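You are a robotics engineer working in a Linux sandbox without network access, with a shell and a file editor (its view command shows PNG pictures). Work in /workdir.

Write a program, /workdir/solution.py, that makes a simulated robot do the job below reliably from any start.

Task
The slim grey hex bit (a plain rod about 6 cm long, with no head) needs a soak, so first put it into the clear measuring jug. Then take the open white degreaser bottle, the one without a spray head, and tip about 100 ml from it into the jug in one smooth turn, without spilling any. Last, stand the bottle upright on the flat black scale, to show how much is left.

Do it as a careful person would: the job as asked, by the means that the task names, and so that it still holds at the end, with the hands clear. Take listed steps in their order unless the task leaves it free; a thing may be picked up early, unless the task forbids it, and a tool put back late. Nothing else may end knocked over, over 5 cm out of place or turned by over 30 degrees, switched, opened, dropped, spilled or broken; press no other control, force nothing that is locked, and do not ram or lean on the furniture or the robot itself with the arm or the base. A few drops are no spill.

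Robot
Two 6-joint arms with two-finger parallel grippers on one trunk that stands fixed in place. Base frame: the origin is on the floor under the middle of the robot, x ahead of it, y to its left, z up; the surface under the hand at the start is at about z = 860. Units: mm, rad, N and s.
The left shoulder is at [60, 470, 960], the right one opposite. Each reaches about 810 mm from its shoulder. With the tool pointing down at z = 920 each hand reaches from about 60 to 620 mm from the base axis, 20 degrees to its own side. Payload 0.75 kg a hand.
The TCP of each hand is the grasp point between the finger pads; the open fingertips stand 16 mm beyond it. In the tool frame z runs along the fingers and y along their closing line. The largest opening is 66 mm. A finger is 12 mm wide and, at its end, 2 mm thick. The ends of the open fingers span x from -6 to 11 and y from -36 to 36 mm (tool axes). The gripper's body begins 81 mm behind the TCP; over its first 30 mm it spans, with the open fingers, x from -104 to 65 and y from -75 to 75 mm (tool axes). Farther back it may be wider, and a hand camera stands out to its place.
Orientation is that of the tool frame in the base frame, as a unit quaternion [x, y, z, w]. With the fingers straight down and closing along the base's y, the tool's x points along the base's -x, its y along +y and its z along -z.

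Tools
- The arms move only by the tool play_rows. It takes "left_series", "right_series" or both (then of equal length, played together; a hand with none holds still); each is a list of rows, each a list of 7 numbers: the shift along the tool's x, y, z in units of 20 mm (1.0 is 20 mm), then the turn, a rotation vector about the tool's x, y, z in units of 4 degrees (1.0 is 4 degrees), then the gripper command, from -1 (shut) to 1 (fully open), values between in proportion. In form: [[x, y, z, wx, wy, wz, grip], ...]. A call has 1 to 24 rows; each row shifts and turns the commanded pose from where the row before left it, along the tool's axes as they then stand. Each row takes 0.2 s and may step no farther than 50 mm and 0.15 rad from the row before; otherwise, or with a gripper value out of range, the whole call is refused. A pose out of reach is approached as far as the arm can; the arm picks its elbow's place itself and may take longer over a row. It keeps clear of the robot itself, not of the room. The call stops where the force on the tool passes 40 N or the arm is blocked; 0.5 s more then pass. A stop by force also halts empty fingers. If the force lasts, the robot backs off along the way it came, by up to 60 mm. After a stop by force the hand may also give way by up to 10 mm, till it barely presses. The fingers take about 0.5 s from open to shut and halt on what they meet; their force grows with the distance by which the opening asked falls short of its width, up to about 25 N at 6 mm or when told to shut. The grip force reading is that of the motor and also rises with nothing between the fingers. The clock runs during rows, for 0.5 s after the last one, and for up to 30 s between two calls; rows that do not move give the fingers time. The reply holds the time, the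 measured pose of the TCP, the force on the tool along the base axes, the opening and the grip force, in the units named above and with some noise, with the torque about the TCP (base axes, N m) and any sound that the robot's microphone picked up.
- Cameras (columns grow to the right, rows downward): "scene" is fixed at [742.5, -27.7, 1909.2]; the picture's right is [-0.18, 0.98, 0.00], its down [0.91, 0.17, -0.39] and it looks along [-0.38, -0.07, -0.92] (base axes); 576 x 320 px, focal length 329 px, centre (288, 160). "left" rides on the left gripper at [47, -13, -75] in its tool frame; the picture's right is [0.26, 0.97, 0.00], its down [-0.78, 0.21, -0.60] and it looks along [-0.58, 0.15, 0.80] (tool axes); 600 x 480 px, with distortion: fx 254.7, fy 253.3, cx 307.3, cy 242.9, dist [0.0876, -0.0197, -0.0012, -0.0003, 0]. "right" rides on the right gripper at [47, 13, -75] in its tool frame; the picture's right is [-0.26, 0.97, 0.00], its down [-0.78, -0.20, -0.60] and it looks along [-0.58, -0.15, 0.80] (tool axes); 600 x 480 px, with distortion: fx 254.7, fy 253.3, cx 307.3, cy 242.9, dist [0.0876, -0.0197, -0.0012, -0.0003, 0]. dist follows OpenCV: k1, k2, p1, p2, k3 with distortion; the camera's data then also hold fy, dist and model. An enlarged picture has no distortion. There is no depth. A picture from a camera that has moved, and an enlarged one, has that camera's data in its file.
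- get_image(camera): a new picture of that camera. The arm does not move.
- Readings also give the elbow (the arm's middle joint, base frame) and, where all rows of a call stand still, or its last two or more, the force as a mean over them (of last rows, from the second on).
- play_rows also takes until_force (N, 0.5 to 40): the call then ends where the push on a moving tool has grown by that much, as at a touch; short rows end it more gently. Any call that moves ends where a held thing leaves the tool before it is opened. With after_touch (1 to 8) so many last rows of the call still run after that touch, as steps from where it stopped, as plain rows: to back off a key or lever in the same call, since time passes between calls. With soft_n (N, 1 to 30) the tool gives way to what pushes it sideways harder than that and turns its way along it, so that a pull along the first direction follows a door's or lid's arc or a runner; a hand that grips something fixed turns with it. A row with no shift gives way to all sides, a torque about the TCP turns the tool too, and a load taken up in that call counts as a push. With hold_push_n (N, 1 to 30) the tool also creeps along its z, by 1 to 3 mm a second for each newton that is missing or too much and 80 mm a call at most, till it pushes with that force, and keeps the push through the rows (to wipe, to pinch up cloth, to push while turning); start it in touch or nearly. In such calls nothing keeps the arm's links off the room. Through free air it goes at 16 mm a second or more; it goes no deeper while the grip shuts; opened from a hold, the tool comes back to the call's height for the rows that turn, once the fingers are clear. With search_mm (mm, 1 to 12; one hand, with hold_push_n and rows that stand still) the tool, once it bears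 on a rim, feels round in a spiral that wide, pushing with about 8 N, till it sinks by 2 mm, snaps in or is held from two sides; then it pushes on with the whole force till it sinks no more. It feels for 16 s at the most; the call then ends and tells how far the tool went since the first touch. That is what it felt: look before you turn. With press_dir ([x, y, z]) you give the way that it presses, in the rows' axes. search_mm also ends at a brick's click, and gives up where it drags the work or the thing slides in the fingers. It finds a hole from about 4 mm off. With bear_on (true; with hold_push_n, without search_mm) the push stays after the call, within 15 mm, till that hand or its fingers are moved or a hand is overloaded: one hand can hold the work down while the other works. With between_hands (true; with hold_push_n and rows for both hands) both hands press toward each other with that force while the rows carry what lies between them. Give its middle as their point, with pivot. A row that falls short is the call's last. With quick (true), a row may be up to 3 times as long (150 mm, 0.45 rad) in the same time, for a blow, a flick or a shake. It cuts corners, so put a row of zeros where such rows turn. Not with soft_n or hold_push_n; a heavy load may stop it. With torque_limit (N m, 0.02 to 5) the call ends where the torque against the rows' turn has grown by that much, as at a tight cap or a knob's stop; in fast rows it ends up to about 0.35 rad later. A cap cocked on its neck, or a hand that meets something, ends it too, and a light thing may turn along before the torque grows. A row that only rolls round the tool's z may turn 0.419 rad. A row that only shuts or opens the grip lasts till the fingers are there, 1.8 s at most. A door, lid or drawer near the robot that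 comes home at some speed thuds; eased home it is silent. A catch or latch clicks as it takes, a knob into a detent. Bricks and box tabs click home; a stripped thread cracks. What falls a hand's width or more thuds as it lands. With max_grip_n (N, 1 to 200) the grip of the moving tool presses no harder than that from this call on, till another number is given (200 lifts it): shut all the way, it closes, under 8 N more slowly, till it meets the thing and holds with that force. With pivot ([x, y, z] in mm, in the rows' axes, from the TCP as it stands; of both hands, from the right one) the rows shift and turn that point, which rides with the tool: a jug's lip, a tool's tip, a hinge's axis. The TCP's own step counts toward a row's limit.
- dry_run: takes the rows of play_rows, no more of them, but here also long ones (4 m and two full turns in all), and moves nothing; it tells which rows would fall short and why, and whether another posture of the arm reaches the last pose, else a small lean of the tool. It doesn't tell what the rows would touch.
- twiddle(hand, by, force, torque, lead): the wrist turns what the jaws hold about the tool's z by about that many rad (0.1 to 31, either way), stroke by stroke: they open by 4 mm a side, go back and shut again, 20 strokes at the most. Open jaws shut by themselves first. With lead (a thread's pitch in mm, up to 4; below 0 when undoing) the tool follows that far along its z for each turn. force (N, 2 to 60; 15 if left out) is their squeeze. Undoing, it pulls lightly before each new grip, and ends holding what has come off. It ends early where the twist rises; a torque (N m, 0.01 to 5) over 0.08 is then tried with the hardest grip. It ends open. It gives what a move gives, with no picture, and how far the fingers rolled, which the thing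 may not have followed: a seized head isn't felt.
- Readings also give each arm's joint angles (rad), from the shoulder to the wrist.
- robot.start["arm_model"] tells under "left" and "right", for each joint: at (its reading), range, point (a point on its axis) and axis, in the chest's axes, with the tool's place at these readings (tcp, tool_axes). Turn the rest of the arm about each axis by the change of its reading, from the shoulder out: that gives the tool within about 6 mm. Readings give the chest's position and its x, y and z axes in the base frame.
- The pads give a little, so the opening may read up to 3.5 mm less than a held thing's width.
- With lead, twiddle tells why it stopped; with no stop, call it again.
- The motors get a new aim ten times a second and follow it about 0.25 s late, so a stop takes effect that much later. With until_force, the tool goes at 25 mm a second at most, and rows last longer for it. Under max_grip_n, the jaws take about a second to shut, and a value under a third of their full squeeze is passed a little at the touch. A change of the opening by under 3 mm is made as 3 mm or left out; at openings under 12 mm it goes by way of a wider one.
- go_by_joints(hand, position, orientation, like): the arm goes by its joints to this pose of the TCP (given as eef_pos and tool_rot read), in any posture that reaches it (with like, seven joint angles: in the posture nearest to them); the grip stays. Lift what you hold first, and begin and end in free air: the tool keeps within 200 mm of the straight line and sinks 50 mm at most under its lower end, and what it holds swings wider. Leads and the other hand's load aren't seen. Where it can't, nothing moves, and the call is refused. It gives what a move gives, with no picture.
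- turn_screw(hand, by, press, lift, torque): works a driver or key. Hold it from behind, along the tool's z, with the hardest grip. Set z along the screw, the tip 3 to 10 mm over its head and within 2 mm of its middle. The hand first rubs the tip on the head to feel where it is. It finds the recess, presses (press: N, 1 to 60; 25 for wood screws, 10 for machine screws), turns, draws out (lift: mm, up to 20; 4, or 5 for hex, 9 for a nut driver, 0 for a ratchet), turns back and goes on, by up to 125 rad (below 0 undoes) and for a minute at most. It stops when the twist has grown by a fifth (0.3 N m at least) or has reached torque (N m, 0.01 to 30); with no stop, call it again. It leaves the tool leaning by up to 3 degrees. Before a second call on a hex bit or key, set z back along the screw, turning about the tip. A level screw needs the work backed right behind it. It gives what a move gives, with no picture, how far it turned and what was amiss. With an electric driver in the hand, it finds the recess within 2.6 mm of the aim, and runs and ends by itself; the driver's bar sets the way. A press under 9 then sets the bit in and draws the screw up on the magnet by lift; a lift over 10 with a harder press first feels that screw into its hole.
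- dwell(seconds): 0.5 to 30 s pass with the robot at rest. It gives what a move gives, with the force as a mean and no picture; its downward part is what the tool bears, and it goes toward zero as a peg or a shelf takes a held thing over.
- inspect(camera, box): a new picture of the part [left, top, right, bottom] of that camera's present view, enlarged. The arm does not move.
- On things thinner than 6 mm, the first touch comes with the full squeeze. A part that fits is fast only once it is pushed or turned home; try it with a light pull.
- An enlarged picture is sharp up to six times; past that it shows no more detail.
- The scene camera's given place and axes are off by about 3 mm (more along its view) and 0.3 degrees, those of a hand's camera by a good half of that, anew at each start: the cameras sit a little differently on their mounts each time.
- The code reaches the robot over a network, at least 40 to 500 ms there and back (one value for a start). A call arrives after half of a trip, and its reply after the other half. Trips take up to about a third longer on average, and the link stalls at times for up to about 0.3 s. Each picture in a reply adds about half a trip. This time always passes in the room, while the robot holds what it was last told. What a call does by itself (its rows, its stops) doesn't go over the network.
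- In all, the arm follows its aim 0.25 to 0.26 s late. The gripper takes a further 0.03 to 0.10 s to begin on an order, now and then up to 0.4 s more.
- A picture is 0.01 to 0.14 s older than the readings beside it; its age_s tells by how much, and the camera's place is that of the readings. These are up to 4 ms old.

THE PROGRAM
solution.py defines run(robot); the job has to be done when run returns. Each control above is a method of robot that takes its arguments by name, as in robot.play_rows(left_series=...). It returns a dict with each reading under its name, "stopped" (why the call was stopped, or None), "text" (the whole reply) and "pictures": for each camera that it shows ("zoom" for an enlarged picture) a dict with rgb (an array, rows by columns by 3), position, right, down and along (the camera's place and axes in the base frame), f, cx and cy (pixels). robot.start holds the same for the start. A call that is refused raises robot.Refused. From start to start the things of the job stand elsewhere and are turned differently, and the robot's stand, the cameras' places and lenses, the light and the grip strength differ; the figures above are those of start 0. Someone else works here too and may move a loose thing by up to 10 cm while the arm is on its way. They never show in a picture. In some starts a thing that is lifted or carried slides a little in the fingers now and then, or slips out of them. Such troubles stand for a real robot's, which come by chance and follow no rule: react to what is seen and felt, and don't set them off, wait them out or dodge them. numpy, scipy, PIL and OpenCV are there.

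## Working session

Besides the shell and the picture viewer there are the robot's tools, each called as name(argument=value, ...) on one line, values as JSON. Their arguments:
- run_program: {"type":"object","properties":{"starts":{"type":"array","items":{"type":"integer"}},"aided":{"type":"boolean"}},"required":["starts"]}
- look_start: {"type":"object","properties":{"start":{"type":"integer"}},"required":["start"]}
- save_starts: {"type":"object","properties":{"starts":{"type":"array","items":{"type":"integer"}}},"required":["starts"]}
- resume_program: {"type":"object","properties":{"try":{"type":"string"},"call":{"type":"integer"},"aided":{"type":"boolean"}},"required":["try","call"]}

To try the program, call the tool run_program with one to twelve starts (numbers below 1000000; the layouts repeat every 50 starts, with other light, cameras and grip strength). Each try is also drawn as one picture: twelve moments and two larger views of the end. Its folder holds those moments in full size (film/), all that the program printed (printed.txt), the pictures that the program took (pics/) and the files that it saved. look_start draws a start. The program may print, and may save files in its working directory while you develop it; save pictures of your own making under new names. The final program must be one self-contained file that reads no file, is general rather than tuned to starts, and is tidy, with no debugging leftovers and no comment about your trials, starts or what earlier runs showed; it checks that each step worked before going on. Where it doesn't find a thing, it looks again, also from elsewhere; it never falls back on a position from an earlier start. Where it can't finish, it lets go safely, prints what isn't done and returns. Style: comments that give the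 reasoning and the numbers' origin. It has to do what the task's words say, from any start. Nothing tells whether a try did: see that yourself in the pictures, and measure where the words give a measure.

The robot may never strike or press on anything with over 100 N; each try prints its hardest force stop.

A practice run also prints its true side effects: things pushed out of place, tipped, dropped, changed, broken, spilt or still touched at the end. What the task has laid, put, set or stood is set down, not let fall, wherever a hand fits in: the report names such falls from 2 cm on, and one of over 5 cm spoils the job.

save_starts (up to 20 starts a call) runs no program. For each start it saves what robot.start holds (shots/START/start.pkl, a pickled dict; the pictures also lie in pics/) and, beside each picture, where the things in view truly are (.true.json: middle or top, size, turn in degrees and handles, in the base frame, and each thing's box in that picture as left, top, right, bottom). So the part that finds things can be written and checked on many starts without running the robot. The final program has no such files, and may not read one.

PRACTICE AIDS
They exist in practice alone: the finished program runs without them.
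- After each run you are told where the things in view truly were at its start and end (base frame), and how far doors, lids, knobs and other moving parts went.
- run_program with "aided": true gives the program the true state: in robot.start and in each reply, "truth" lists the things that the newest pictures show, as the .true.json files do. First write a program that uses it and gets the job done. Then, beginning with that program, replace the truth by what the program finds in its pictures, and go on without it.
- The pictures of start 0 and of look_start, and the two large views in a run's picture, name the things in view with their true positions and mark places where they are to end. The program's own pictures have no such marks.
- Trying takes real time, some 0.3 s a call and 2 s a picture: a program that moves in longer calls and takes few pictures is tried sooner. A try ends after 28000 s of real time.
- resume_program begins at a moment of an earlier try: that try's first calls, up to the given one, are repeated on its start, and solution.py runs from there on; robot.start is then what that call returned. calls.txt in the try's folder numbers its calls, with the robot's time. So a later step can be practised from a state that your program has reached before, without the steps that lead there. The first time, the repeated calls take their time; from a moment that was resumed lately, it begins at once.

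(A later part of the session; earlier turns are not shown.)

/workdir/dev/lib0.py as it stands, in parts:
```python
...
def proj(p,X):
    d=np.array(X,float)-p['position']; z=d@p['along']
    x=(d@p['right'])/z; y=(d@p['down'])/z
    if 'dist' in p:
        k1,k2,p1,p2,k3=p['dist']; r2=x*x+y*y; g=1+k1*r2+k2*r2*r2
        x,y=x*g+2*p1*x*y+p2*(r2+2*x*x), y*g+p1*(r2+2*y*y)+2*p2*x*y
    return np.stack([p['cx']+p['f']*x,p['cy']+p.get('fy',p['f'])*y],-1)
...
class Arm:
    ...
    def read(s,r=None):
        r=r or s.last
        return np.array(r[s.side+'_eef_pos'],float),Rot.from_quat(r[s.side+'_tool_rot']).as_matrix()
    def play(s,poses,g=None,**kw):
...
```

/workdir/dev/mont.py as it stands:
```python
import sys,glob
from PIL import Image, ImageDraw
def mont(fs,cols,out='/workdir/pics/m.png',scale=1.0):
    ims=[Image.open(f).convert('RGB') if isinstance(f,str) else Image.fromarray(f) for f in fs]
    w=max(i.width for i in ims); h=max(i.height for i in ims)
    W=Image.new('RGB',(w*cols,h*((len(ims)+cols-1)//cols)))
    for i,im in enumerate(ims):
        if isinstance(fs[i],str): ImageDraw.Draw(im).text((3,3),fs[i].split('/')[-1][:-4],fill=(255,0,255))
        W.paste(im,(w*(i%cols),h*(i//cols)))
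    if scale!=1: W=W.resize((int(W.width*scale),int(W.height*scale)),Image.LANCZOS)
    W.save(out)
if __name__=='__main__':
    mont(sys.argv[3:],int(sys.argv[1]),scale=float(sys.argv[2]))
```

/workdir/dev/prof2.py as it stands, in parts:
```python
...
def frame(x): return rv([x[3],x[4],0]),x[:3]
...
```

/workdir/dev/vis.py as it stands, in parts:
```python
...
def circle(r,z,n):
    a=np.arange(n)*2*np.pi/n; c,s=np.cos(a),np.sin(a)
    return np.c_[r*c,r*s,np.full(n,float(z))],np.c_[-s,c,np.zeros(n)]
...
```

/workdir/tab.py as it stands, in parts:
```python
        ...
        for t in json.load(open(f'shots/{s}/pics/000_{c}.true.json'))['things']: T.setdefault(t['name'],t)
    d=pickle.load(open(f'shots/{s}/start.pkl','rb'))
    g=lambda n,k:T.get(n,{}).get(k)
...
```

View /workdir/pics/m.png

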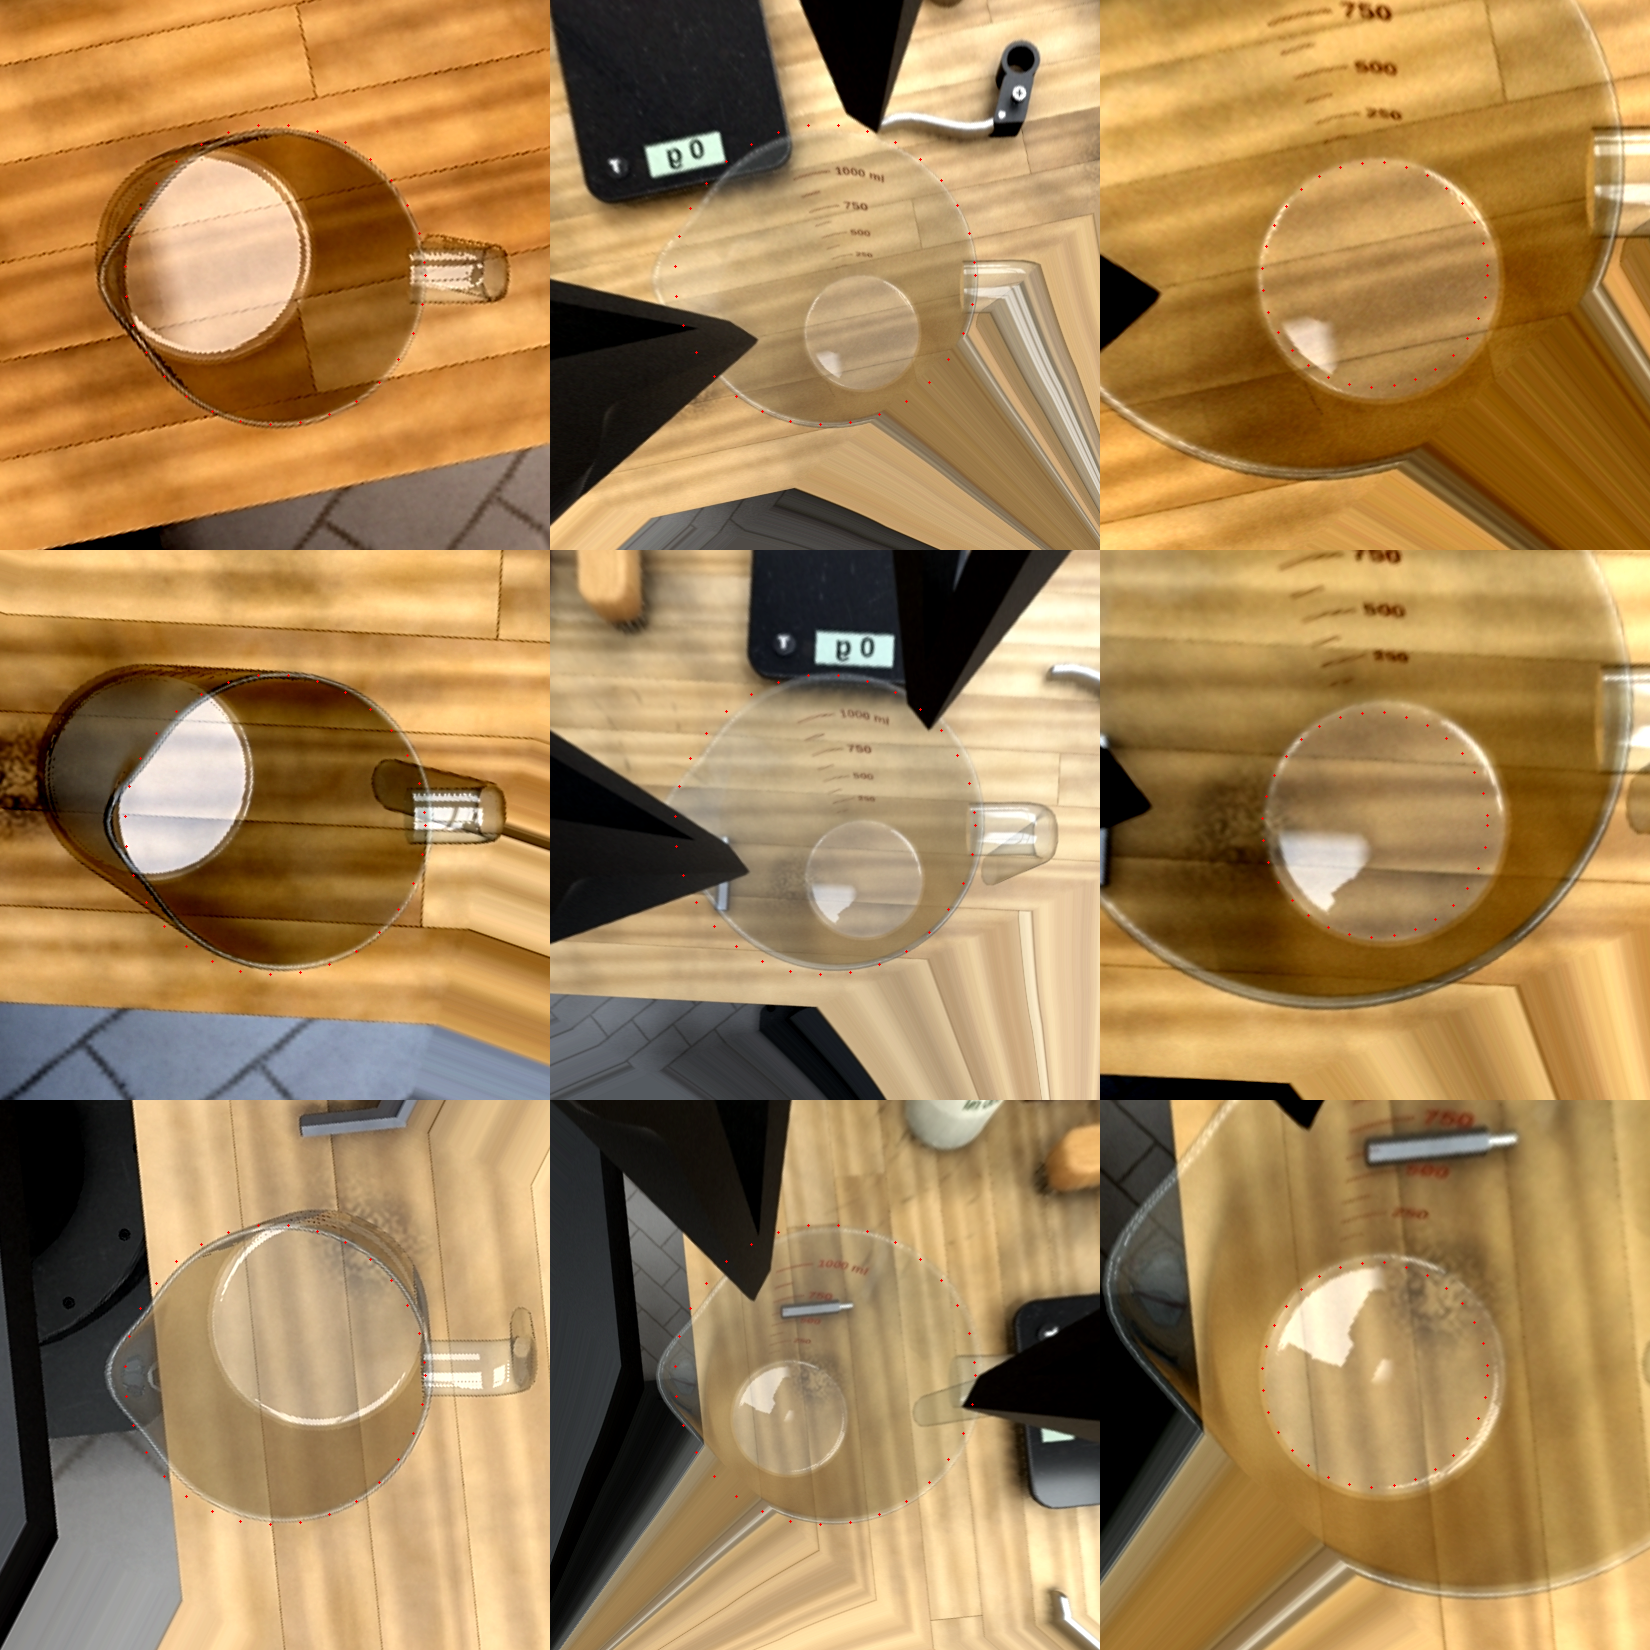

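```bash
mkdir -p /workdir/src; cd /workdir/src; cat > a_head.py <<'EOF'
"""Put the hex bit into the jug, pour 100 ml of degreaser on it, stand the bottle on the scale.

Units: mm, ml, s, and rad unless a name or comment says degrees. Places are in the base frame as
the fixed scene camera sees it. The joint readings miss the true hand by degrees, so each hand is
located in that same frame by matching the wood grain in its own picture with a map of the bench.
"""
import copy
import itertools
import time
from collections import namedtuple

import cv2
import numpy as np
from scipy.spatial.transform import Rotation

BENCH = 860.0  # height of the bench top, from the robot's description
UP = np.array([0.0, 0.0, 1.0])

# A place and the three axes (columns) of a thing or a tool; both may carry leading array axes.
Pose = namedtuple("Pose", "at axes")


class Trouble(Exception):
    """A step did not work out; the job looks again and repeats it."""


def norm(v):
    return np.linalg.norm(v, axis=-1)


def unit(v):
    return v / (norm(v)[..., None] + 1e-12)


def turn(vector):
    """The rotation matrices of rotation vectors."""
    vector = np.asarray(vector, float)
    return Rotation.from_rotvec(vector.reshape(-1, 3)).as_matrix().reshape(vector.shape + (3,))


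def turn_of(matrix):
    """The rotation vectors of rotation matrices."""
    return Rotation.from_matrix(matrix.reshape(-1, 3, 3)).as_rotvec().reshape(matrix.shape[:-1])


def about(axis, angle):
    """Rotations about the x (0), y (1) or z (2) axis."""
    return turn(np.multiply.outer(angle, np.eye(3)[axis]))


def place(pose, points):
    """Points given in a pose's own axes, in the base frame."""
    return np.asarray(pose.at)[..., None, :] + points @ np.swapaxes(pose.axes, -1, -2)


def standing(x, y, heading=0.0):
    """The pose of a thing that rests on the bench."""
    return Pose(np.array([x, y, BENCH]), about(2, heading))


def heading_of(vector):
    return np.arctan2(vector[..., 1], vector[..., 0])


def level(heading):
    """The level unit vector with that heading."""
    return np.stack([np.cos(heading), np.sin(heading), np.zeros(np.shape(heading))], -1)


EOF
cat > b_vision.py <<'EOF'
# ------------------------------------------------------------------------------------- pictures

class View:
    """A picture together with the camera that took it."""

    def __init__(self, picture):
        self.rgb = np.ascontiguousarray(picture["rgb"])
        self.at = np.array(picture["position"], float)
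        u, _, vt = np.linalg.svd(np.c_[picture["right"], picture["down"], picture["along"]])
        self.axes = u @ vt  # the given axes are rounded, so not quite at right angles
        self.focal = np.array([picture["f"], picture.get("fy") or picture["f"]], float)
        self.centre = np.array([picture["cx"], picture["cy"]]) - 0.5  # pixel corner to pixel middle
        self.lens = None if picture.get("dist") is None else np.array(picture["dist"], float)

    @property
    def size(self):
        return np.array(self.rgb.shape[1::-1])

    def project(self, points):
        d = (np.asarray(points, float) - self.at) @ self.axes
        depth = np.maximum(d[..., 2], 1e-3)
        x, y = d[..., 0] / depth, d[..., 1] / depth
        if self.lens is not None:
            k1, k2, p1, p2, _ = self.lens
            r2 = np.minimum(x * x + y * y, 3.0)  # the polynomial folds back outside the picture
            gain = 1 + k1 * r2 + k2 * r2 * r2
            x, y = (x * gain + 2 * p1 * x * y + p2 * (r2 + 2 * x * x),
                    y * gain + p1 * (r2 + 2 * y * y) + 2 * p2 * x * y)
        return np.stack([x, y], -1) * self.focal + self.centre

    def rays(self, pixels):
        xy = (np.reshape(pixels, (-1, 2)) - self.centre) / self.focal
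        if self.lens is not None:
            xy = cv2.undistortPoints(xy[:, None], np.eye(3), self.lens)[:, 0]
        return unit(np.c_[xy, np.ones(len(xy))] @ self.axes.T).reshape(np.shape(pixels)[:-1] + (3,))

    def shows(self, pixels, margin=1):
        return np.all((pixels > margin) & (pixels < self.size - 1 - margin), -1)

    def moved(self, shift, rotation):
        """The same picture, as taken from a camera that is shifted and turned by so much."""
        other = copy.copy(self)
        other.at, other.axes = self.at + shift, rotation @ self.axes
        return other

    def box_round(self, point, radius):
        """A box for the zoom, of the picture's own shape, that holds a ball round the point."""
        half = radius * self.focal[1] / norm(point - self.at) * self.size / self.size[1]
        half = np.clip(half, self.size / 12, self.size / 2)  # a zoom is sharp up to six times
        middle = np.clip(self.project(point), half, self.size - half)
        return [int(round(v)) for v in np.r_[middle - half, middle + half]]


def sample(image, pixels):
    """The image's values between its pixels; remap takes no side over 32767, hence the folding."""
    flat = np.asarray(pixels, np.float32).reshape(-1, 2)
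    folded = np.r_[flat, np.zeros((-len(flat) % 1024, 2), np.float32)].reshape(-1, 1024, 2)
    values = cv2.remap(image, folded, None, cv2.INTER_LINEAR, borderMode=cv2.BORDER_REPLICATE)
    return values.reshape((-1,) + image.shape[2:])[:len(flat)].reshape(np.shape(pixels)[:-1] + image.shape[2:])


def blur(image, sigma):
    return cv2.GaussianBlur(image.astype(np.float32), (0, 0), sigma)


def tones(rgb, sigma):
    """Lightness, warmth (red over blue) and greenness, as logarithms: light and colour cast then
    only add a constant to each."""
    red, green, blue = np.moveaxis(np.log(blur(rgb, sigma) + 6), -1, 0)
    return np.dstack([(red + green + blue) / 3, red - blue, green - (red + blue) / 2])


def edge_tones(rgb, sigma):
    """Tones weighed for finding edges: colour tells things apart where shading does not."""
    return tones(rgb, sigma) * np.float32([0.55, 1.4, 2.3])


def stitch(whole, tiles, gain=3):
    """One enlarged picture from a camera's overlapping zooms."""
    big = copy.copy(whole)
    big.focal, big.centre = whole.focal * gain, (whole.centre + 0.5) * gain - 0.5
    total = 1e-3 * cv2.resize(whole.rgb, None, fx=gain, fy=gain, interpolation=cv2.INTER_CUBIC).astype(np.float32)
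    weight = np.full(total.shape[:2], 1e-3, np.float32)
    size = total.shape[1::-1]
    for tile in tiles:
        scale = big.focal / tile.focal
        warp = np.c_[np.diag(scale), big.centre - scale * tile.centre]
        ramps = [np.clip(np.minimum(np.arange(n), np.arange(n)[::-1]) / 30, 0, 1) for n in tile.size[::-1]]
        fade = cv2.warpAffine(np.outer(*ramps).astype(np.float32), warp, size)
        total += fade[..., None] * cv2.warpAffine(tile.rgb, warp, size, flags=cv2.INTER_CUBIC)
        weight += fade
    big.rgb = np.clip(total / weight[..., None], 0, 255).astype(np.uint8)
    return big


class Sheet:
    """A level grid onto which pictures are laid flat: rows run along x, columns along y."""

    def __init__(self, low, high, step):
        self.low, self.step = np.array(low, float), step
        self.xy = np.stack(np.meshgrid(*(np.arange(a, b, step) for a, b in zip(low, high)), indexing="ij"), -1)

    def points(self, height=0.0):
        return np.dstack([self.xy, np.full(self.xy.shape[:2], BENCH + height)])

    def lay(self, view, image, height=0.0):
        """The image on the plane that far over the bench, and which cells it covers."""
        pixels = view.project(self.points(height))
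        return sample(image, pixels), view.shows(pixels)

    def read(self, image, points):
        return sample(image, ((points[..., :2] - self.low) / self.step)[..., ::-1])

    def peaks(self, score, count, apart):
        """The best places, each so far from the better ones, as (row, column) pairs."""
        score = score.copy()
        for _ in range(count):
            cell = np.unravel_index(score.argmax(), score.shape)
            yield cell
            score[norm(self.xy - self.xy[cell]) < apart] = -np.inf


# The part of the bench that the hands and their cameras can cover.
BENCH_AREA = (150, -640), (910, 640)


# ------------------------------------------------------------------- the bench as the reference

def wood_tone(tone, valid):
    """The tones of the bench top: the commonest warm colour in the picture."""
    lightness, warmth = tone[..., 0], tone[..., 1]
    warm = valid & (warmth > 0.12) & (lightness > 3.2)
    if warm.sum() < 200:
        raise Trouble("the bench is not in the picture")
    counts, edges = np.histogram(warmth[warm], np.arange(0.12, 1.3, 0.02))
    commonest = edges[np.convolve(counts, np.hanning(9), "same").argmax()] + 0.01
    return np.median(tone[warm & (np.abs(warmth - commonest) < 0.1)], axis=0)


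def wood_mask(tone, valid):
    """Where bare bench shows; the limits span its planks, stains and soft shadows."""
    mask = valid & np.all(np.abs(tone - wood_tone(tone, valid)) < [0.6, 0.16, 0.06], -1)
    mask = cv2.morphologyEx(mask.astype(np.uint8), cv2.MORPH_CLOSE, np.ones((3, 3), np.uint8))
    return cv2.erode(mask, np.ones((7, 7), np.uint8)) > 0


def grain(lightness, mask, fine, wide):
    """The wood's pattern between two scales, with nothing from outside the mask."""
    mask = mask.astype(np.float32)
    sharp, smooth = (blur(lightness * mask, s) / (blur(mask, s) + 1e-4) for s in (fine, wide))
    return np.clip(sharp - smooth, -0.1, 0.1) * mask


class BenchMap:
    """The bench top from above, made from the scene camera's stitched zooms."""

    PATCH = 12  # half a patch in cells of 2 mm: wider than a plank, yet hardly bent by 6 degrees

    def __init__(self, view):
        fine = Sheet(*BENCH_AREA, 1)
        rgb, valid = fine.lay(view, view.rgb)
        wood = wood_mask(tones(rgb, 1.2), valid)
        self.sheet = Sheet(*BENCH_AREA, 2)
        self.wood = wood[::2, ::2]
        self.grain = np.ascontiguousarray(grain(tones(rgb, 0.3)[..., 0], wood, 2, 14)[::2, ::2])

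    def locate(self, view, doubt):
        """The shift and rotation that put a hand's camera where it truly is, or None.

        doubt scales the search: 1 covers the 6 degrees and the millimetres that readings miss by."""
        pixels = np.dstack(np.meshgrid(*(np.arange(2, n, 4) for n in view.size)))
        steep = (view.rays(pixels)[..., 2] < -0.3).astype(np.uint8)  # flatter rays smear the grain
        wood = wood_mask(tones(view.rgb, 1.2), cv2.resize(steep, tuple(view.size)) > 0)
        image = np.dstack([tones(view.rgb, 0.6)[..., 0], wood.astype(np.float32)])
        spread = np.array([8, 8, 8, 0.04, 0.04, 0.04])
        shift, rotation, score = np.zeros(3), np.eye(3), 0.0
        for reach, scale in ((int(30 * doubt), doubt), (6, 0.2)):
            guess = view.moved(shift, rotation)
            patches = self._match_patches(guess, image, reach)
            if patches is None:
                return None
            step, score = self._best_step(guess, *patches, spread * scale)
            shift, rotation = shift + step[:3], turn(step[3:]) @ rotation
        # The score is a mean squared correlation: about 0.1 by chance, 0.3 to 0.8 when in place.
        return (shift, rotation) if score > 0.22 else None

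    def _match_patches(self, view, image, reach):
        """For each patch of bare wood: its place, its weight and how well it fits at each offset."""
        flat, valid = self.sheet.lay(view, image)
        mask = (valid & (flat[..., 1] > 0.99)).astype(np.float32)
        pattern = grain(flat[..., 0], mask, 1, 7)
        padded = np.pad(self.grain, reach)
        half, found = self.PATCH, []
        for i, j in itertools.product(*(range(half, n - half, half) for n in mask.shape)):
            own = np.s_[i - half:i + half, j - half:j + half]
            cover = mask[own].mean()
            if cover < 0.4 or self.wood[own].mean() < 0.1:
                continue
            around = padded[i - half:i + half + 2 * reach, j - half:j + half + 2 * reach]
            energy = np.maximum(cv2.matchTemplate(around ** 2, mask[own], cv2.TM_CCORR), 0) + 0.03
            fit = cv2.matchTemplate(around, pattern[own], cv2.TM_CCORR)
            fit /= np.sqrt(energy * ((pattern[own] ** 2).sum() + 0.01))
            found.append((np.r_[self.sheet.xy[i, j], BENCH], cover, np.maximum(fit, 0) ** 2))
        return [np.array(column) for column in zip(*found)] if len(found) >= 20 else None

    def _best_step(self, view, places, weights, fits, spread):
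        """The camera's step that suits all patches best. Grain repeats, so there are many false
        peaks: a population of trial steps is bred rather than one of them improved."""
        rays = places - view.at
        weights = weights * np.clip(-unit(rays)[:, 2] / 0.6, 0, 1) ** 2
        width = fits.shape[1]
        stack = fits.reshape(-1, width).astype(np.float32)

        def scores(steps):
            turned = rays @ np.swapaxes(turn(steps[:, 3:]), 1, 2)
            eyes = view.at + steps[:, None, :3]
            hits = eyes + turned * ((BENCH - eyes[..., 2:]) / np.minimum(turned[..., 2:], -1))
            cells = (hits - places)[..., :2] / self.sheet.step + width // 2
            within = np.all((cells >= 0) & (cells <= width - 1), -1)
            cells[..., 0] += np.arange(len(places)) * width
            return (sample(stack, cells[..., ::-1]) * within) @ weights - 0.02 * ((steps / spread) ** 2).sum(1)

        random = np.random.default_rng(0)
        steps = random.normal(size=(int(100 * width), 6)) * spread
        values = scores(steps)
        for generation in range(25):
            kept = np.argsort(-values)[:max(40, 5 * width - 20 * generation)]
            a, b, c = steps[kept][random.integers(len(kept), size=(3, 600))]
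            bred = a + (b - c) * random.uniform(0.1, 0.8, (600, 1)) + random.normal(size=(600, 6)) * spread / 100
            steps, values = np.r_[steps[kept], bred], np.r_[values[kept], scores(bred)]
        return steps[values.argmax()], values.max() / weights.sum()


# ------------------------------------------------------------------------- shapes of the things
# All sizes were measured on the things in enlarged pictures. Origins lie on the surface under them.

BIT_LENGTH, BIT_THICKNESS = 60.0, 10.0  # along its own x
SCALE_HALF, SCALE_TOP, PAN_AHEAD = np.array([110.0, 85.0]), 18.0, 18.0  # the display takes the near end
JUG_HEIGHT, JUG_RIM, JUG_BASE, JUG_FLOOR = 145.0, 59.0, 48.5, 4.0  # the handle is along its own x
JUG_HANDLE_END, JUG_HANDLE_HALF, JUG_SPOUT_END = 101.0, 11.0, 71.0
BOTTLE_HEIGHT, BOTTLE_RADIUS, NECK_RADIUS, MOUTH_RADIUS = 188.0, 35.0, 14.0, 12.6
FLANGE_HEIGHT, FLANGE_RADIUS = 171.0, 16.9  # a green ring, 2 mm thick, at the foot of the neck
BOTTLE_PROFILE = np.array([(0, 31), (2, 34), (6, 35), (127, 35), (131, 34.6), (135, 33.4),
                           (166, 14.8), (169, 14), (188, 14)], float).T  # heights, radii


def bottle_radius(height):
    return np.interp(height, *BOTTLE_PROFILE, left=0, right=0)


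def ring(radius, height, count):
    """Points and tangents of a level circle."""
    angles = np.arange(count) * 2 * np.pi / count
    return radius * level(angles) + height * UP, level(angles + np.pi / 2)


def stroke(start, end, count):
    """Points and tangents of a straight edge."""
    points = np.linspace(start, end, count).astype(float)
    return points, np.tile(unit(points[-1] - points[0]), (count, 1))


def joined(parts):
    return tuple(np.concatenate(column) for column in zip(*parts))


def flanks(eye, heights, radii, slopes):
    """Where the sight lines from the eye graze an upright round body, on both sides."""
    cosine = (radii + slopes * (eye[2] - heights)) / max(norm(eye[:2]), 1e-3)
    real = np.abs(cosine) < 1
    parts = []
    for side in (1, -1):
        outward = level(heading_of(eye) + side * np.arccos(cosine[real]))
        parts.append((radii[real, None] * outward + heights[real, None] * UP, slopes[real, None] * outward + UP))
    return parts


def bottle_outline(eye):
    """The bottle's edges that show from the eye, in its own axes."""
    heights = np.r_[10:126:4, 136:166:2.5, 175:187:2]
    slopes = bottle_radius(heights + 0.5) - bottle_radius(heights - 0.5)
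    parts = flanks(eye, heights, bottle_radius(heights), slopes)
    outward, tangents = ring(1, 0, 40)
    for low, high in ((127, 135), (0.2, 6)):  # the rounded shoulder and foot, seen end on
        heights = np.linspace(low, high, 17)
        radii = bottle_radius(heights)
        skin = outward[:, None] * radii[:, None] + heights[:, None] * UP
        facing = ((outward[:, None] - np.gradient(radii, heights)[:, None] * UP) * (eye - skin)).sum(-1)
        grazed = facing[:, 1:] * facing[:, :-1] < 0
        parts.append((skin[np.arange(40), grazed.argmax(1)][grazed.any(1)], tangents[grazed.any(1)]))
    near = outward @ unit(eye * [1, 1, 0])
    parts.append((FLANGE_RADIUS * outward + (FLANGE_HEIGHT - 0.8 * np.sign(near))[:, None] * UP, tangents))
    parts.append(((NECK_RADIUS * outward + (FLANGE_HEIGHT + 0.9) * UP)[near > 0.3], tangents[near > 0.3]))
    parts.append(((NECK_RADIUS * outward + BOTTLE_HEIGHT * UP)[near < 0], tangents[near < 0]))
    parts.append(ring(MOUTH_RADIUS + 0.1, BOTTLE_HEIGHT, 30))
    points, tangents = joined(parts)
    sight = points[:, None] + unit(eye - points)[:, None] * np.r_[2:30:2, 30:200:6][:, None]
    hidden = np.any(norm(sight[..., :2]) < bottle_radius(sight[..., 2]) - 1, axis=1)
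    return points[~hidden], tangents[~hidden]


def jug_outline(eye):
    """Rim with spout, base, flanks and handle top of the jug; being clear, it hides none of them."""
    angles = np.linspace(-np.pi, np.pi, 90, endpoint=False)
    radii = JUG_RIM + (JUG_SPOUT_END - JUG_RIM) * np.exp(-((np.pi - np.abs(angles)) / 0.35) ** 2)
    rim = radii[:, None] * level(angles) + (JUG_HEIGHT - 1) * UP
    heights = np.arange(10.0, 110, 8)
    slopes = np.full(len(heights), (JUG_RIM - JUG_BASE) / JUG_HEIGHT)
    handle = [stroke((63, y, 130), (90, y, 128), 8) for y in (JUG_HANDLE_HALF, -JUG_HANDLE_HALF)]
    return joined([(rim, np.roll(rim, -1, 0) - np.roll(rim, 1, 0)), ring(JUG_BASE, 2, 40), *handle,
                   *flanks(eye, heights, JUG_BASE + slopes * heights, slopes)])


def scale_outline(eye):
    """The straight parts of the scale's top edge."""
    x, y = SCALE_HALF
    return joined([stroke((s * x, 20 - y, SCALE_TOP), (s * x, y - 20, SCALE_TOP), 20) for s in (1, -1)] +
                  [stroke((20 - x, s * y, SCALE_TOP), (x - 20, s * y, SCALE_TOP), 28) for s in (1, -1)])


# --------------------------------------------------------------------------- finding the things

def seen_edges(view, pose, points, tangents):
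    """The pixels of outline points, and the directions across the outline there."""
    pixels = view.project(place(pose, points))
    along = unit(view.project(place(pose, points + 0.1 * unit(tangents))) - pixels)
    return pixels, along[..., ::-1] * [1, -1]


def fit_edges(view, outline, pose, slack, reach=5.0, hinge=0.0, free=None):
    """Moves a shape until its outline lies on the picture's edges.

    slack tells how far it may plausibly shift along and turn about the base axes; turns are about
    the point that lies `hinge` up its own z. Returns the pose and the share of the outline found."""
    slack = np.array(slack, float) + 1e-6
    pivot = pose.at + hinge * pose.axes[:, 2]
    per_mm = view.focal[0] / norm(pivot - view.at)
    tone = edge_tones(view.rgb, max(0.8, 0.2 * per_mm))

    def stepped(step):
        rotation = turn(step[3:] * slack[3:])
        return Pose(pivot + step[:3] * slack[:3] + rotation @ (pose.at - pivot), rotation @ pose.axes)

    step, share = np.zeros(6), 0.0
    for width in np.geomspace(reach, 0.8, 8):
        now = stepped(step)
        points, tangents = outline((view.at - now.at) @ now.axes)
        pixels, across = seen_edges(view, now, points, tangents)
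        usable = view.shows(pixels, 3)
        if free is not None:
            usable &= sample(free, pixels) > 0.9
        if usable.sum() < 20:
            return now, 0.0
        points, pixels, across = points[usable], pixels[usable], across[usable]
        offsets, strength = nearest_edges(tone, pixels, across, max(2.5, width * per_mm), max(0.8, per_mm / 4))

        def misses(trial):
            return (((view.project(place(stepped(trial), points)) - pixels) * across).sum(1) - offsets) / per_mm

        before = misses(step)
        slopes = np.stack([(misses(step + d) - before) * 100 for d in np.eye(6) / 100], 1)
        change, tolerance = np.zeros(6), max(0.3 * width, 0.5 / per_mm)
        for _ in range(6):  # least squares that take ever less notice of stray edges
            weights = strength / (1 + ((before + slopes @ change) / tolerance) ** 2) ** 2 / (2 * tolerance) ** 2
            change = -np.linalg.solve((slopes.T * weights) @ slopes + np.eye(6), (slopes.T * weights) @ before + step)
        step = step + change
        share = np.mean((np.abs(misses(step)) < max(1.0, 0.8 / per_mm)) * strength)
    return stepped(step), share


def nearest_edges(tone, pixels, across, width, half_step):
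    """For each pixel, the offset to a near and clear edge along `across`, and its strength (0 to 1)."""
    offsets = np.linspace(-width, width, 2 * int(1.5 * width) + 1)
    line = pixels[:, None] + offsets[:, None] * across[:, None]
    rise = norm(sample(tone, line + half_step * across[:, None]) - sample(tone, line - half_step * across[:, None]))
    peak = (rise[:, 1:-1] >= rise[:, :-2]) & (rise[:, 1:-1] > rise[:, 2:])
    merit = peak * (rise / (rise + 0.1) * np.exp(-0.85 * (offsets / width) ** 2))[:, 1:-1]
    rows, best = np.arange(len(pixels)), merit.argmax(1)
    a, b, c = (rise[rows, best + k] for k in range(3))
    between = np.clip(0.5 * (a - c) / np.minimum(a - 2 * b + c, -1e-9), -0.5, 0.5)
    return offsets[best + 1] + between * (offsets[1] - offsets[0]), np.clip(b / 0.08, 0, 1) * peak[rows, best]


def edge_directions(tone):
    """Each pixel's edge direction as a doubled angle, alike for faint and for strong edges."""
    gradient = cv2.Sobel(tone, -1, 1, 0, scale=1 / 8) + 1j * cv2.Sobel(tone, -1, 0, 1, scale=1 / 8)
    doubled = (gradient ** 2).sum(-1) / ((np.abs(gradient) ** 2).sum(-1) + 0.015 ** 2)
    return np.dstack([doubled.real, doubled.imag]).astype(np.float32)


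def outline_score(view, directions, pose, outline):
    """How well the picture's edges run along an outline: 0 by chance, up to 1."""
    pixels, across = seen_edges(view, pose, *outline((view.at - pose.at) @ pose.axes))
    doubled = np.stack([across[:, 0] ** 2 - across[:, 1] ** 2, 2 * across[:, 0] * across[:, 1]], 1)
    return np.mean((sample(directions, pixels) * doubled).sum(1) * view.shows(pixels))


def circle_scores(view, sheet, radius, height):
    """For each cell, how well edges run round a level circle above it. Straight grain cancels out."""
    rgb, valid = sheet.lay(view, view.rgb, height)
    directions = edge_directions(edge_tones(rgb, 0.9)) * valid[..., None]
    cells = np.arange(-int(radius + 4), int(radius + 4) + 1, sheet.step)
    spot = cells + 1j * cells[:, None]
    band = np.exp(-0.5 * ((np.abs(spot) - radius) / 1.2) ** 2)
    kernel = band / band.sum() * np.exp(2j * np.angle(spot))
    return cv2.filter2D(directions[..., 0], -1, kernel.real) + cv2.filter2D(directions[..., 1], -1, kernel.imag)


def oblong(sheet, half, heading, size):
    """A kernel that averages over a turned rectangle."""
    cells = np.arange(-(size // sheet.step), size // sheet.step + 1) * sheet.step
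    spots = np.stack(np.meshgrid(cells, cells, indexing="ij"), -1) @ about(2, heading)[:2, :2]
    return np.clip((half - np.abs(spots)) / sheet.step + 0.5, 0, 1).prod(-1).astype(np.float32)


def oblong_scores(sheet, inner, outer, half, border, headings):
    """For each cell, the best heading of a rectangle with `inner` high in it and `outer` high round it."""
    scores = []
    for heading in headings:
        size = int(norm(half + 2 * border))
        core = oblong(sheet, half, heading, size)
        rim = oblong(sheet, half + 1.5 * border, heading, size) - oblong(sheet, half + 0.5 * border, heading, size)
        scores.append(cv2.filter2D(inner, -1, core / core.sum()) + cv2.filter2D(outer, -1, rim / rim.sum()) - 1)
    return np.max(scores, 0), headings[np.argmax(scores, 0)]


def greyness(view, sheet, height):
    """Per cell: 0 for the wood's colour up to 1 for none, and the lightness against the wood's."""
    rgb, valid = sheet.lay(view, view.rgb, height)
    tone = tones(rgb, 0.7)
    wood = wood_tone(tone, valid)
    grey = np.clip((wood[1] - tone[..., 1] - 0.1) / 0.25, 0, 1)  # wood is 0.5 warmer than grey
    return (grey * valid).astype(np.float32), tone[..., 0] - wood[0]


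def find_jug(view, area):
    sheet = Sheet(*area, 1)
    score = circle_scores(view, sheet, JUG_RIM, JUG_HEIGHT - 1) + 0.5 * circle_scores(view, sheet, JUG_BASE - 1, 3)
    cell = next(sheet.peaks(score, 1, 0))
    directions = edge_directions(edge_tones(view.rgb, 0.9))
    jug = max((standing(*sheet.xy[cell], heading) for heading in np.radians(np.arange(0, 360, 3))),
              key=lambda pose: outline_score(view, directions, pose, jug_outline))
    jug, share = fit_edges(view, jug_outline, jug, (5, 5, 0, 0, 0, 0.1), reach=3)
    return jug, (float(score[cell]), share, outline_score(view, directions, jug, jug_outline))


def find_bottle(view, area):
    sheet = Sheet(*area, 1)
    grey, lightness = greyness(view, sheet, 150)
    white = blur(grey * (lightness > -0.35), 14)
    score = white + sum(circle_scores(view, sheet, radius, height) for radius, height in (
        (MOUTH_RADIUS + 0.4, BOTTLE_HEIGHT), (FLANGE_RADIUS, FLANGE_HEIGHT), (BOTTLE_RADIUS - 0.3, 130))) / 2
    directions = edge_directions(edge_tones(view.rgb, 0.9))
    out = []
    for cell in sheet.peaks(score, 3, 40):
        bottle, share = fit_edges(view, bottle_outline, standing(*sheet.xy[cell]), (5, 5, 0, 0, 0, 0), reach=3, hinge=150)
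        out.append((bottle, (float(score[cell]), float(white[cell]), share, outline_score(view, directions, bottle, bottle_outline))))
    return out


def find_scale(view, area):
    sheet = Sheet(*area, 4)
    grey, lightness = greyness(view, sheet, SCALE_TOP)
    dark = np.maximum(grey, lightness < -0.7)
    score, headings = oblong_scores(sheet, dark * (0.7 + 0.3 * (lightness < -0.5)).astype(np.float32), 1 - dark, SCALE_HALF, 10, np.radians(np.arange(-90, 90, 5)))
    cell = next(sheet.peaks(score, 1, 0))
    scale, share = fit_edges(view, scale_outline, standing(*sheet.xy[cell], headings[cell]), (5, 5, 0, 0, 0, 0.1), reach=8)
    return scale, (float(score[cell]), share)


def find_bit(view, area):
    sheet = Sheet(*area, 1)
    grey, lightness = greyness(view, sheet, BIT_THICKNESS / 2)
    half = np.array([BIT_LENGTH, BIT_THICKNESS]) / 2
    score, headings = oblong_scores(sheet, grey * (0.7 + 0.3 * (lightness < -0.3)).astype(np.float32), 1 - grey, half, 4, np.radians(np.arange(-90, 90, 6)))
    return [(standing(*sheet.xy[cell], headings[cell]), float(score[cell])) for cell in sheet.peaks(score, 3, 40)]


EOF
cat > /workdir/dev/new.py <<'EOF'
import sys,pickle,glob,json; sys.path.insert(0,'/workdir/dev')
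for f in sorted(glob.glob('/workdir/src/[a-e]_*.py')): exec(compile(open(f).read(),f,'exec'))
from PIL import Image
from mont import mont; from plot import plot
np.set_printoptions(precision=2,suppress=True,linewidth=170)
def load(f):
    d=json.load(open(f+'.json')); d['rgb']=np.array(Image.open(f+'.png').convert('RGB')); return d
def tr(T,name): return [t for t in T if t['name']==name][0]
def draw(view,pose,outline,k=1,col=(255,0,0),im=None):
    im=cv2.resize(view.rgb,None,fx=k,fy=k,interpolation=cv2.INTER_CUBIC) if im is None else im
    for u in view.project(place(pose,outline((view.at-pose.at)@pose.axes)[0])):
        if np.abs(u).max()<5000: cv2.circle(im,tuple(np.round(((u+.5)*k-.5)*8).astype(int)),8,col,-1,8,3)
    return im
EOF
cd /workdir; cat > dev/t.py <<'EOF'
exec(open('dev/new.py').read())
ims=[]
for s in (50,52,4,57,8,19):
    D=pickle.load(open(f'runs/013_start{s}/data.pkl','rb')); t0=time.time(); V=stitch(View(D['scene']),[View(t) for t in D['tiles']]); T=D['truth']
    A=((180,-520),(840,480))
    j,q=find_jug(V,A); J=tr(T,'jug'); print(s,'jug',j.at[:2]-J['top'][:2],(np.degrees(heading_of(j.axes[:,0]))-J['yaw']+180)%360-180,np.array(q),'%.1f'%(time.time()-t0))
    for b,q in find_bottle(V,A): print('  bot',b.at[:2]-tr(T,'degreaser bottle')['centre'][:2],np.array(q),'%.1f'%(time.time()-t0))
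    c,q=find_scale(V,A); print('  sc',c.at[:2]-tr(T,'kitchen scale pan')['top'][:2],np.degrees(heading_of(c.axes[:,0])).round(1),np.array(q),'%.1f'%(time.time()-t0))
    for b,q in find_bit(V,A): print('  bit',b.at[:2]-tr(T,'long hex bit')['centre'][:2],np.degrees(heading_of(b.axes[:,0])).round(),np.round(q,2),'%.1f'%(time.time()-t0))
    im=draw(V,j,jug_outline); draw(V,c,scale_outline,im=im); u=V.project((j.at+c.at)/2).astype(int); ims.append(im[max(0,u[1]-280):u[1]+280,max(0,u[0]-300):u[0]+300])
mont(ims,3)
EOF
python3 dev/t.py
```

```text
50 jug [-0.19 -1.22] -0.051372141519010484 [1.1  0.56 0.81] 0.7
  bot [-0.64  0.76] [1.97 0.62 0.85 0.94] 1.5
  bot [173.27 593.44] [1.31 0.64 0.31 0.55] 1.5
  bot [240.51 451.82] [1.23 0.46 0.34 0.49] 1.5
  sc [-18.36   2.14] 0.1 [0.94 0.5 ] 1.8
  bit [-1.  1.] 0.0 0.65 3.3
  bit [474. 385.] -90.0 0.56 3.3
  bit [253. 524.] -90.0 0.49 3.3
52 jug [-1.83 -5.  ] 1.871285631394585 [1.02 0.55 0.71] 0.6
  bot [-1.55 -3.27] [1.86 0.51 0.93 0.93] 1.4
  bot [490.01  36.8 ] [1.28 0.78 0.18 0.03] 1.4
  bot [284.64 547.14] [1.09 0.57 0.34 0.28] 1.4
  sc [-19.04  -8.39] -0.4 [0.95 0.65] 1.6
  bit [-1. -4.] 0.0 0.73 3.2
  bit [512. -44.] -90.0 0.62 3.2
  bit [512.  -4.] 84.0 0.59 3.2
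4 jug [0.7  2.25] -1.3878134757246698 [0.98 0.57 0.69] 0.7
  bot [1.55 3.89] [1.79 0.45 0.9  0.92] 1.4
  bot [-208.15  179.22] [1.26 0.98 0.17 0.11] 1.4
  bot [-230.79  518.76] [1.21 0.96 0.12 0.15] 1.4
  sc [-15.57   1.6 ] -0.1 [0.91 0.5 ] 1.6
  bit [1. 4.] 0.0 0.79 3.1
  bit [433. 429.] -12.0 0.48 3.1
  bit [183. 378.] 0.0 0.47 3.1
57 jug [-3.2  -0.47] -1.238781568710607 [1.08 0.78 0.82] 0.6
  bot [-2.1  -1.82] [1.94 0.75 0.9  0.94] 1.4
  bot [-9.85 35.61] [1.22 0.89 0.23 0.22] 1.4
  bot [359.8  182.97] [1.15 0.74 0.35 0.08] 1.4
  sc [-20.64  -0.11] -0.1 [0.96 0.96] 1.7
  bit [-3.  0.] 0.0 0.67 3.1
  bit [515.  -3.] -90.0 0.64 3.1
  bit [515. -43.] -90.0 0.61 3.1
8 jug [-2.8   0.94] -1.5808951872361945 [1.06 0.66 0.76] 0.6
  bot [-2.67  3.56] [1.94 0.6  0.94 0.97] 1.3
  bot [469.79 110.21] [1.12 0.73 0.31 0.06] 1.3
  bot [227.49 420.07] [0.97 0.2  0.34 0.41] 1.3
  sc [-24.45   1.75] 0.2 [0.94 0.5 ] 1.6
  bit [-3.  3.] 0.0 0.72 3.0
  bit [511. -33.] -90.0 0.59 3.0
  bit [ 533. -418.] 0.0 0.59 3.0
19 jug [3.86 0.81] 0.07182192797540665 [1.   0.66 0.76] 0.6
  bot [4.38 0.59] [1.95 0.58 0.92 0.97] 1.4
  bot [165.77 660.26] [1.28 0.66 0.33 0.44] 1.4
  bot [-225.   -181.46] [1.17 0.89 0.29 0.27] 1.4
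  sc [-13.82   0.08] 0.3 [0.95 0.5 ] 1.6
  bit [4. 0.] 0.0 0.69 3.1
  bit [259. 529.] -90.0 0.54 3.1
  bit [478. 387.] -90.0 0.52 3.1
```

View /workdir/pics/m.png

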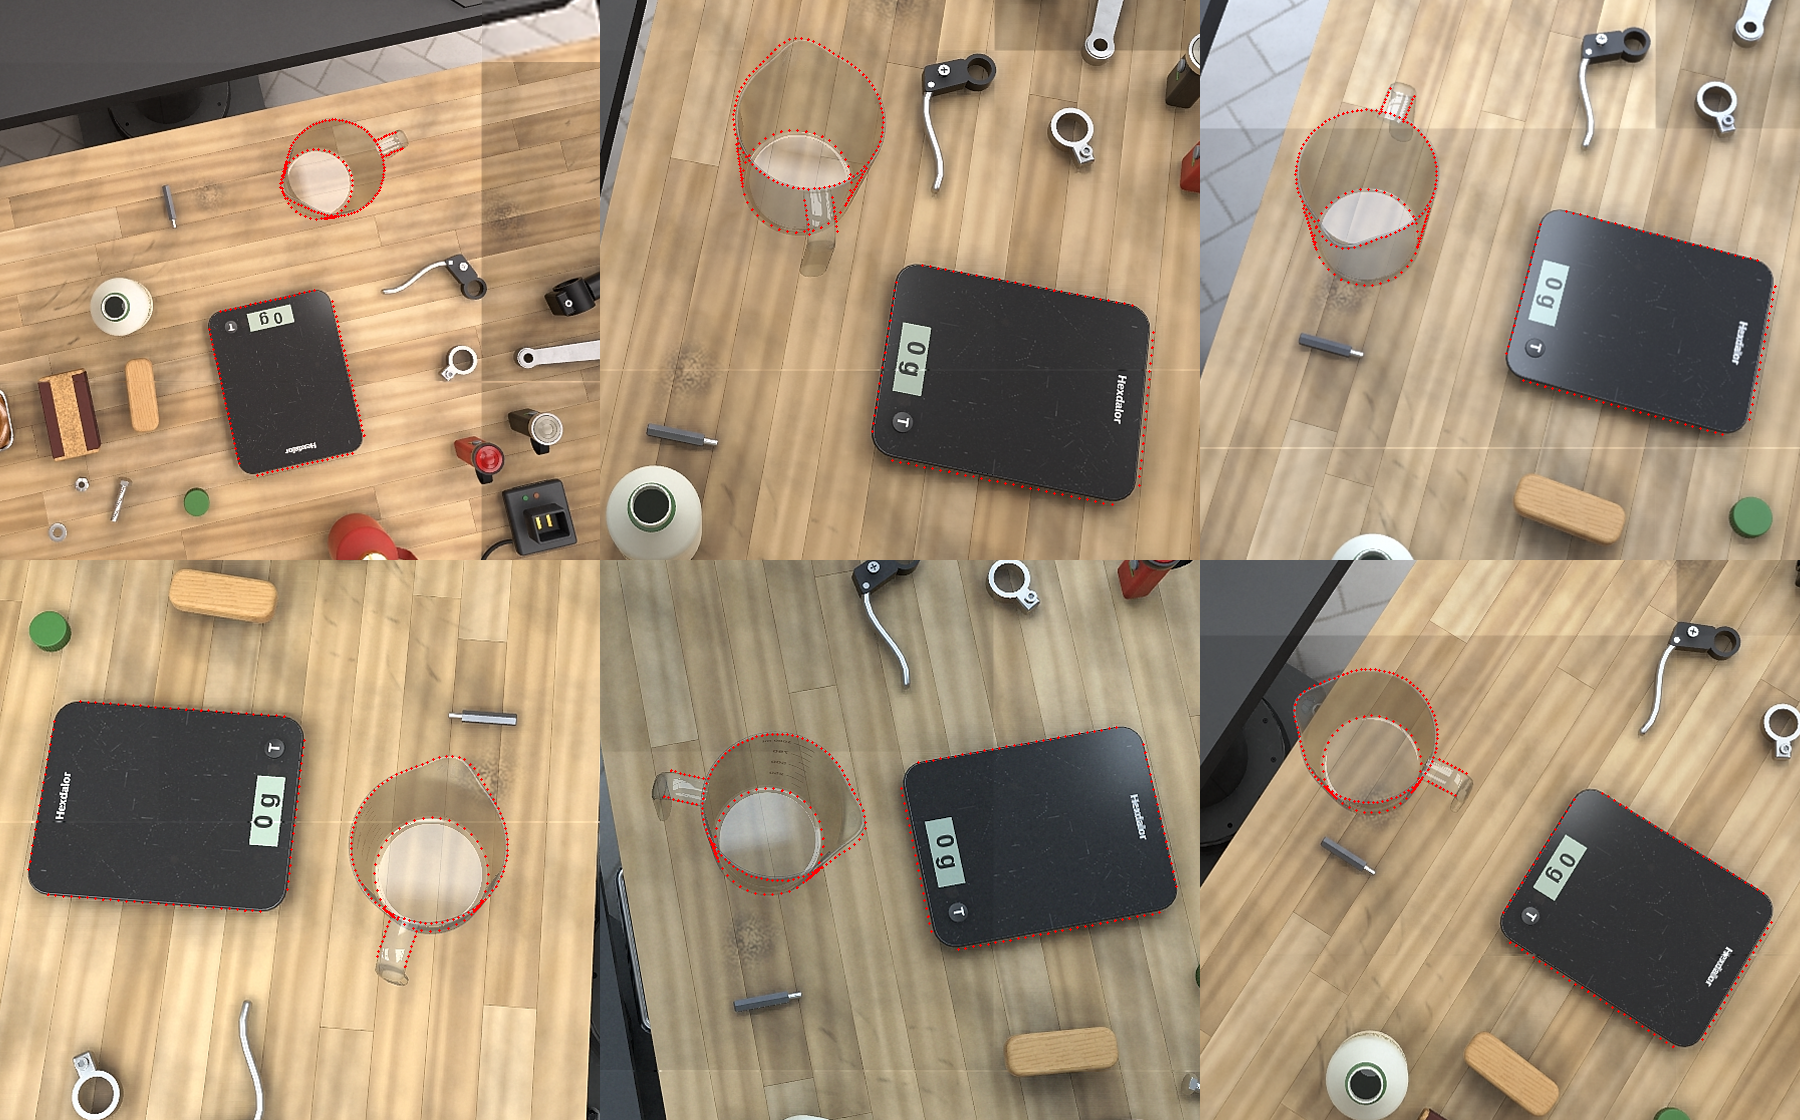

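```bash
cd /workdir; cat > dev/t.py <<'EOF'
exec(open('dev/new.py').read())
from scipy.optimize import least_squares
# finger edges: x,y(out from pad),z
def model(p,gap=66):
    xa,xb,zt,xr,yo,xo,yo2=p; parts=[]
    for s in (1,-1):
        y=s*gap/2
        parts+= [stroke((xa+(xb-xa)*.2,y,zt),(xa+(xb-xa)*.8,y,zt),8), stroke((xa+(xr-xa)*.06,y,zt-.06*(zt+44)),(xa+(xr-xa)*.7,y,zt-.7*(zt+44)),20)]
        a=np.array([xb,y+s*yo2,zt]); b=np.array([xo,y+s*yo,-14]); parts.append(stroke(a+(b-a)*.1,b,16))
    return joined(parts)
p=np.array([-1,8,16,-22,13,13,1.5])
data=[]
for side in ('left','right'):
  for s in range(20):
    d=pickle.load(open(f'shots/{s}/start.pkl','rb')); v=View(d['pictures'][side])
    data.append([v,Pose(np.array(d[side+'_eef_pos']),Rot.from_quat(d[side+'_tool_rot']).as_matrix()) if (Rot:=Rotation) else 0,edge_tones(v.rgb,.9),np.zeros(3)])
for it,w in enumerate((9,7,5,4,3,3)):
    obs=[]
    for v,P,tone,o in data:
        px,ac=seen_edges(v,Pose(P.at+P.axes@o,P.axes),*model(p)); off,st=nearest_edges(tone*np.float32(.25),px,ac,w,1); obs.append((px+off[:,None]*ac,ac,st))
    def res(x):
        pts=model(x[:7])[0]; O=x[7:].reshape(-1,3)
        return np.concatenate([((v.project(place(P,pts+o))-t)*ac).sum(1)*st for (v,P,_,_),o,(t,ac,st) in zip(data,O,obs)]+[O.ravel()/1.5*.5,O.mean(0)*20,(x[:7]-[-1,8,16,-22,13,13,1.5])*.1])
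    x=least_squares(res,np.r_[p,np.ravel([d[3] for d in data])],loss='soft_l1',f_scale=.5,max_nfev=8).x; p=x[:7]
    for d,o in zip(data,x[7:].reshape(-1,3)): d[3]=o
    print(p,x[7:].reshape(-1,3).std(0),np.median(np.abs(res(x))))
print(x[7:].reshape(-1,3).T)
mont([draw(v,Pose(P.at+P.axes@o,P.axes),lambda e:model(p),2)[250:700,150:1100] for v,P,_,o in data[::7]],2)
EOF
python3 dev/t.py
```

```text
[  0.61   7.66  15.77 -18.64  13.83  13.95   1.78] [0.87 0.72 0.34] 0.6915645825826586
[ -1.54   7.74  15.65 -13.66  14.39  13.99   2.17] [1.04 1.09 0.74] 0.3158227003945002
[  0.45   9.68  15.58 -11.85  14.1   15.91   1.88] [1.12 1.18 1.07] 0.3009774566257589
[ -0.96   8.24  15.62 -13.32  14.32  14.44   1.97] [1.14 1.19 1.13] 0.28430412820334827
[ -1.17   7.92  15.72 -13.76  14.66  14.14   2.26] [1.15 1.17 1.19] 0.22700454044802165
[ -1.18   7.88  15.75 -13.84  14.78  14.11   2.41] [1.16 1.16 1.21] 0.21310455493409558
[[ 0.87 -1.79  1.37 -0.12 -1.44  0.13 -0.38 -2.52 -0.33  0.63  0.63  0.78  0.28  0.38  0.83  0.78  1.8   0.73 -2.35 -0.58  1.53 -1.25 -0.04 -1.99 -1.52 -1.24 -0.95
  -0.65 -0.69  0.03  1.47  2.1  -0.16  1.87 -0.85 -0.15  1.09  1.1   0.26  0.33]
 [-1.03 -0.3   1.15  0.23  0.15 -1.63 -1.87 -1.71  0.42  0.16  0.26 -1.87  0.83 -0.59  0.9  -2.1  -1.39 -0.29 -0.96 -1.04  1.28 -1.74 -0.32  2.13  0.3  -0.96  0.51
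   1.1   0.31 -0.74  0.44 -0.05  0.07  1.61  0.71  2.55  1.05 -0.22 -2.26 -0.1 ]
 [ 0.61  0.96  0.15 -0.34  3.67  2.22 -0.47 -1.07 -0.24  1.77 -1.72 -0.19  0.91 -1.13  0.46  0.02 -0.31  0.98 -0.55 -0.94 -1.48 -0.62  0.63 -0.26  1.91  0.77 -0.84
  -1.5   0.76  0.61 -0.54 -0.31  2.23 -0.9  -1.17  0.24 -0.57 -2.43 -0.13 -1.17]]
```

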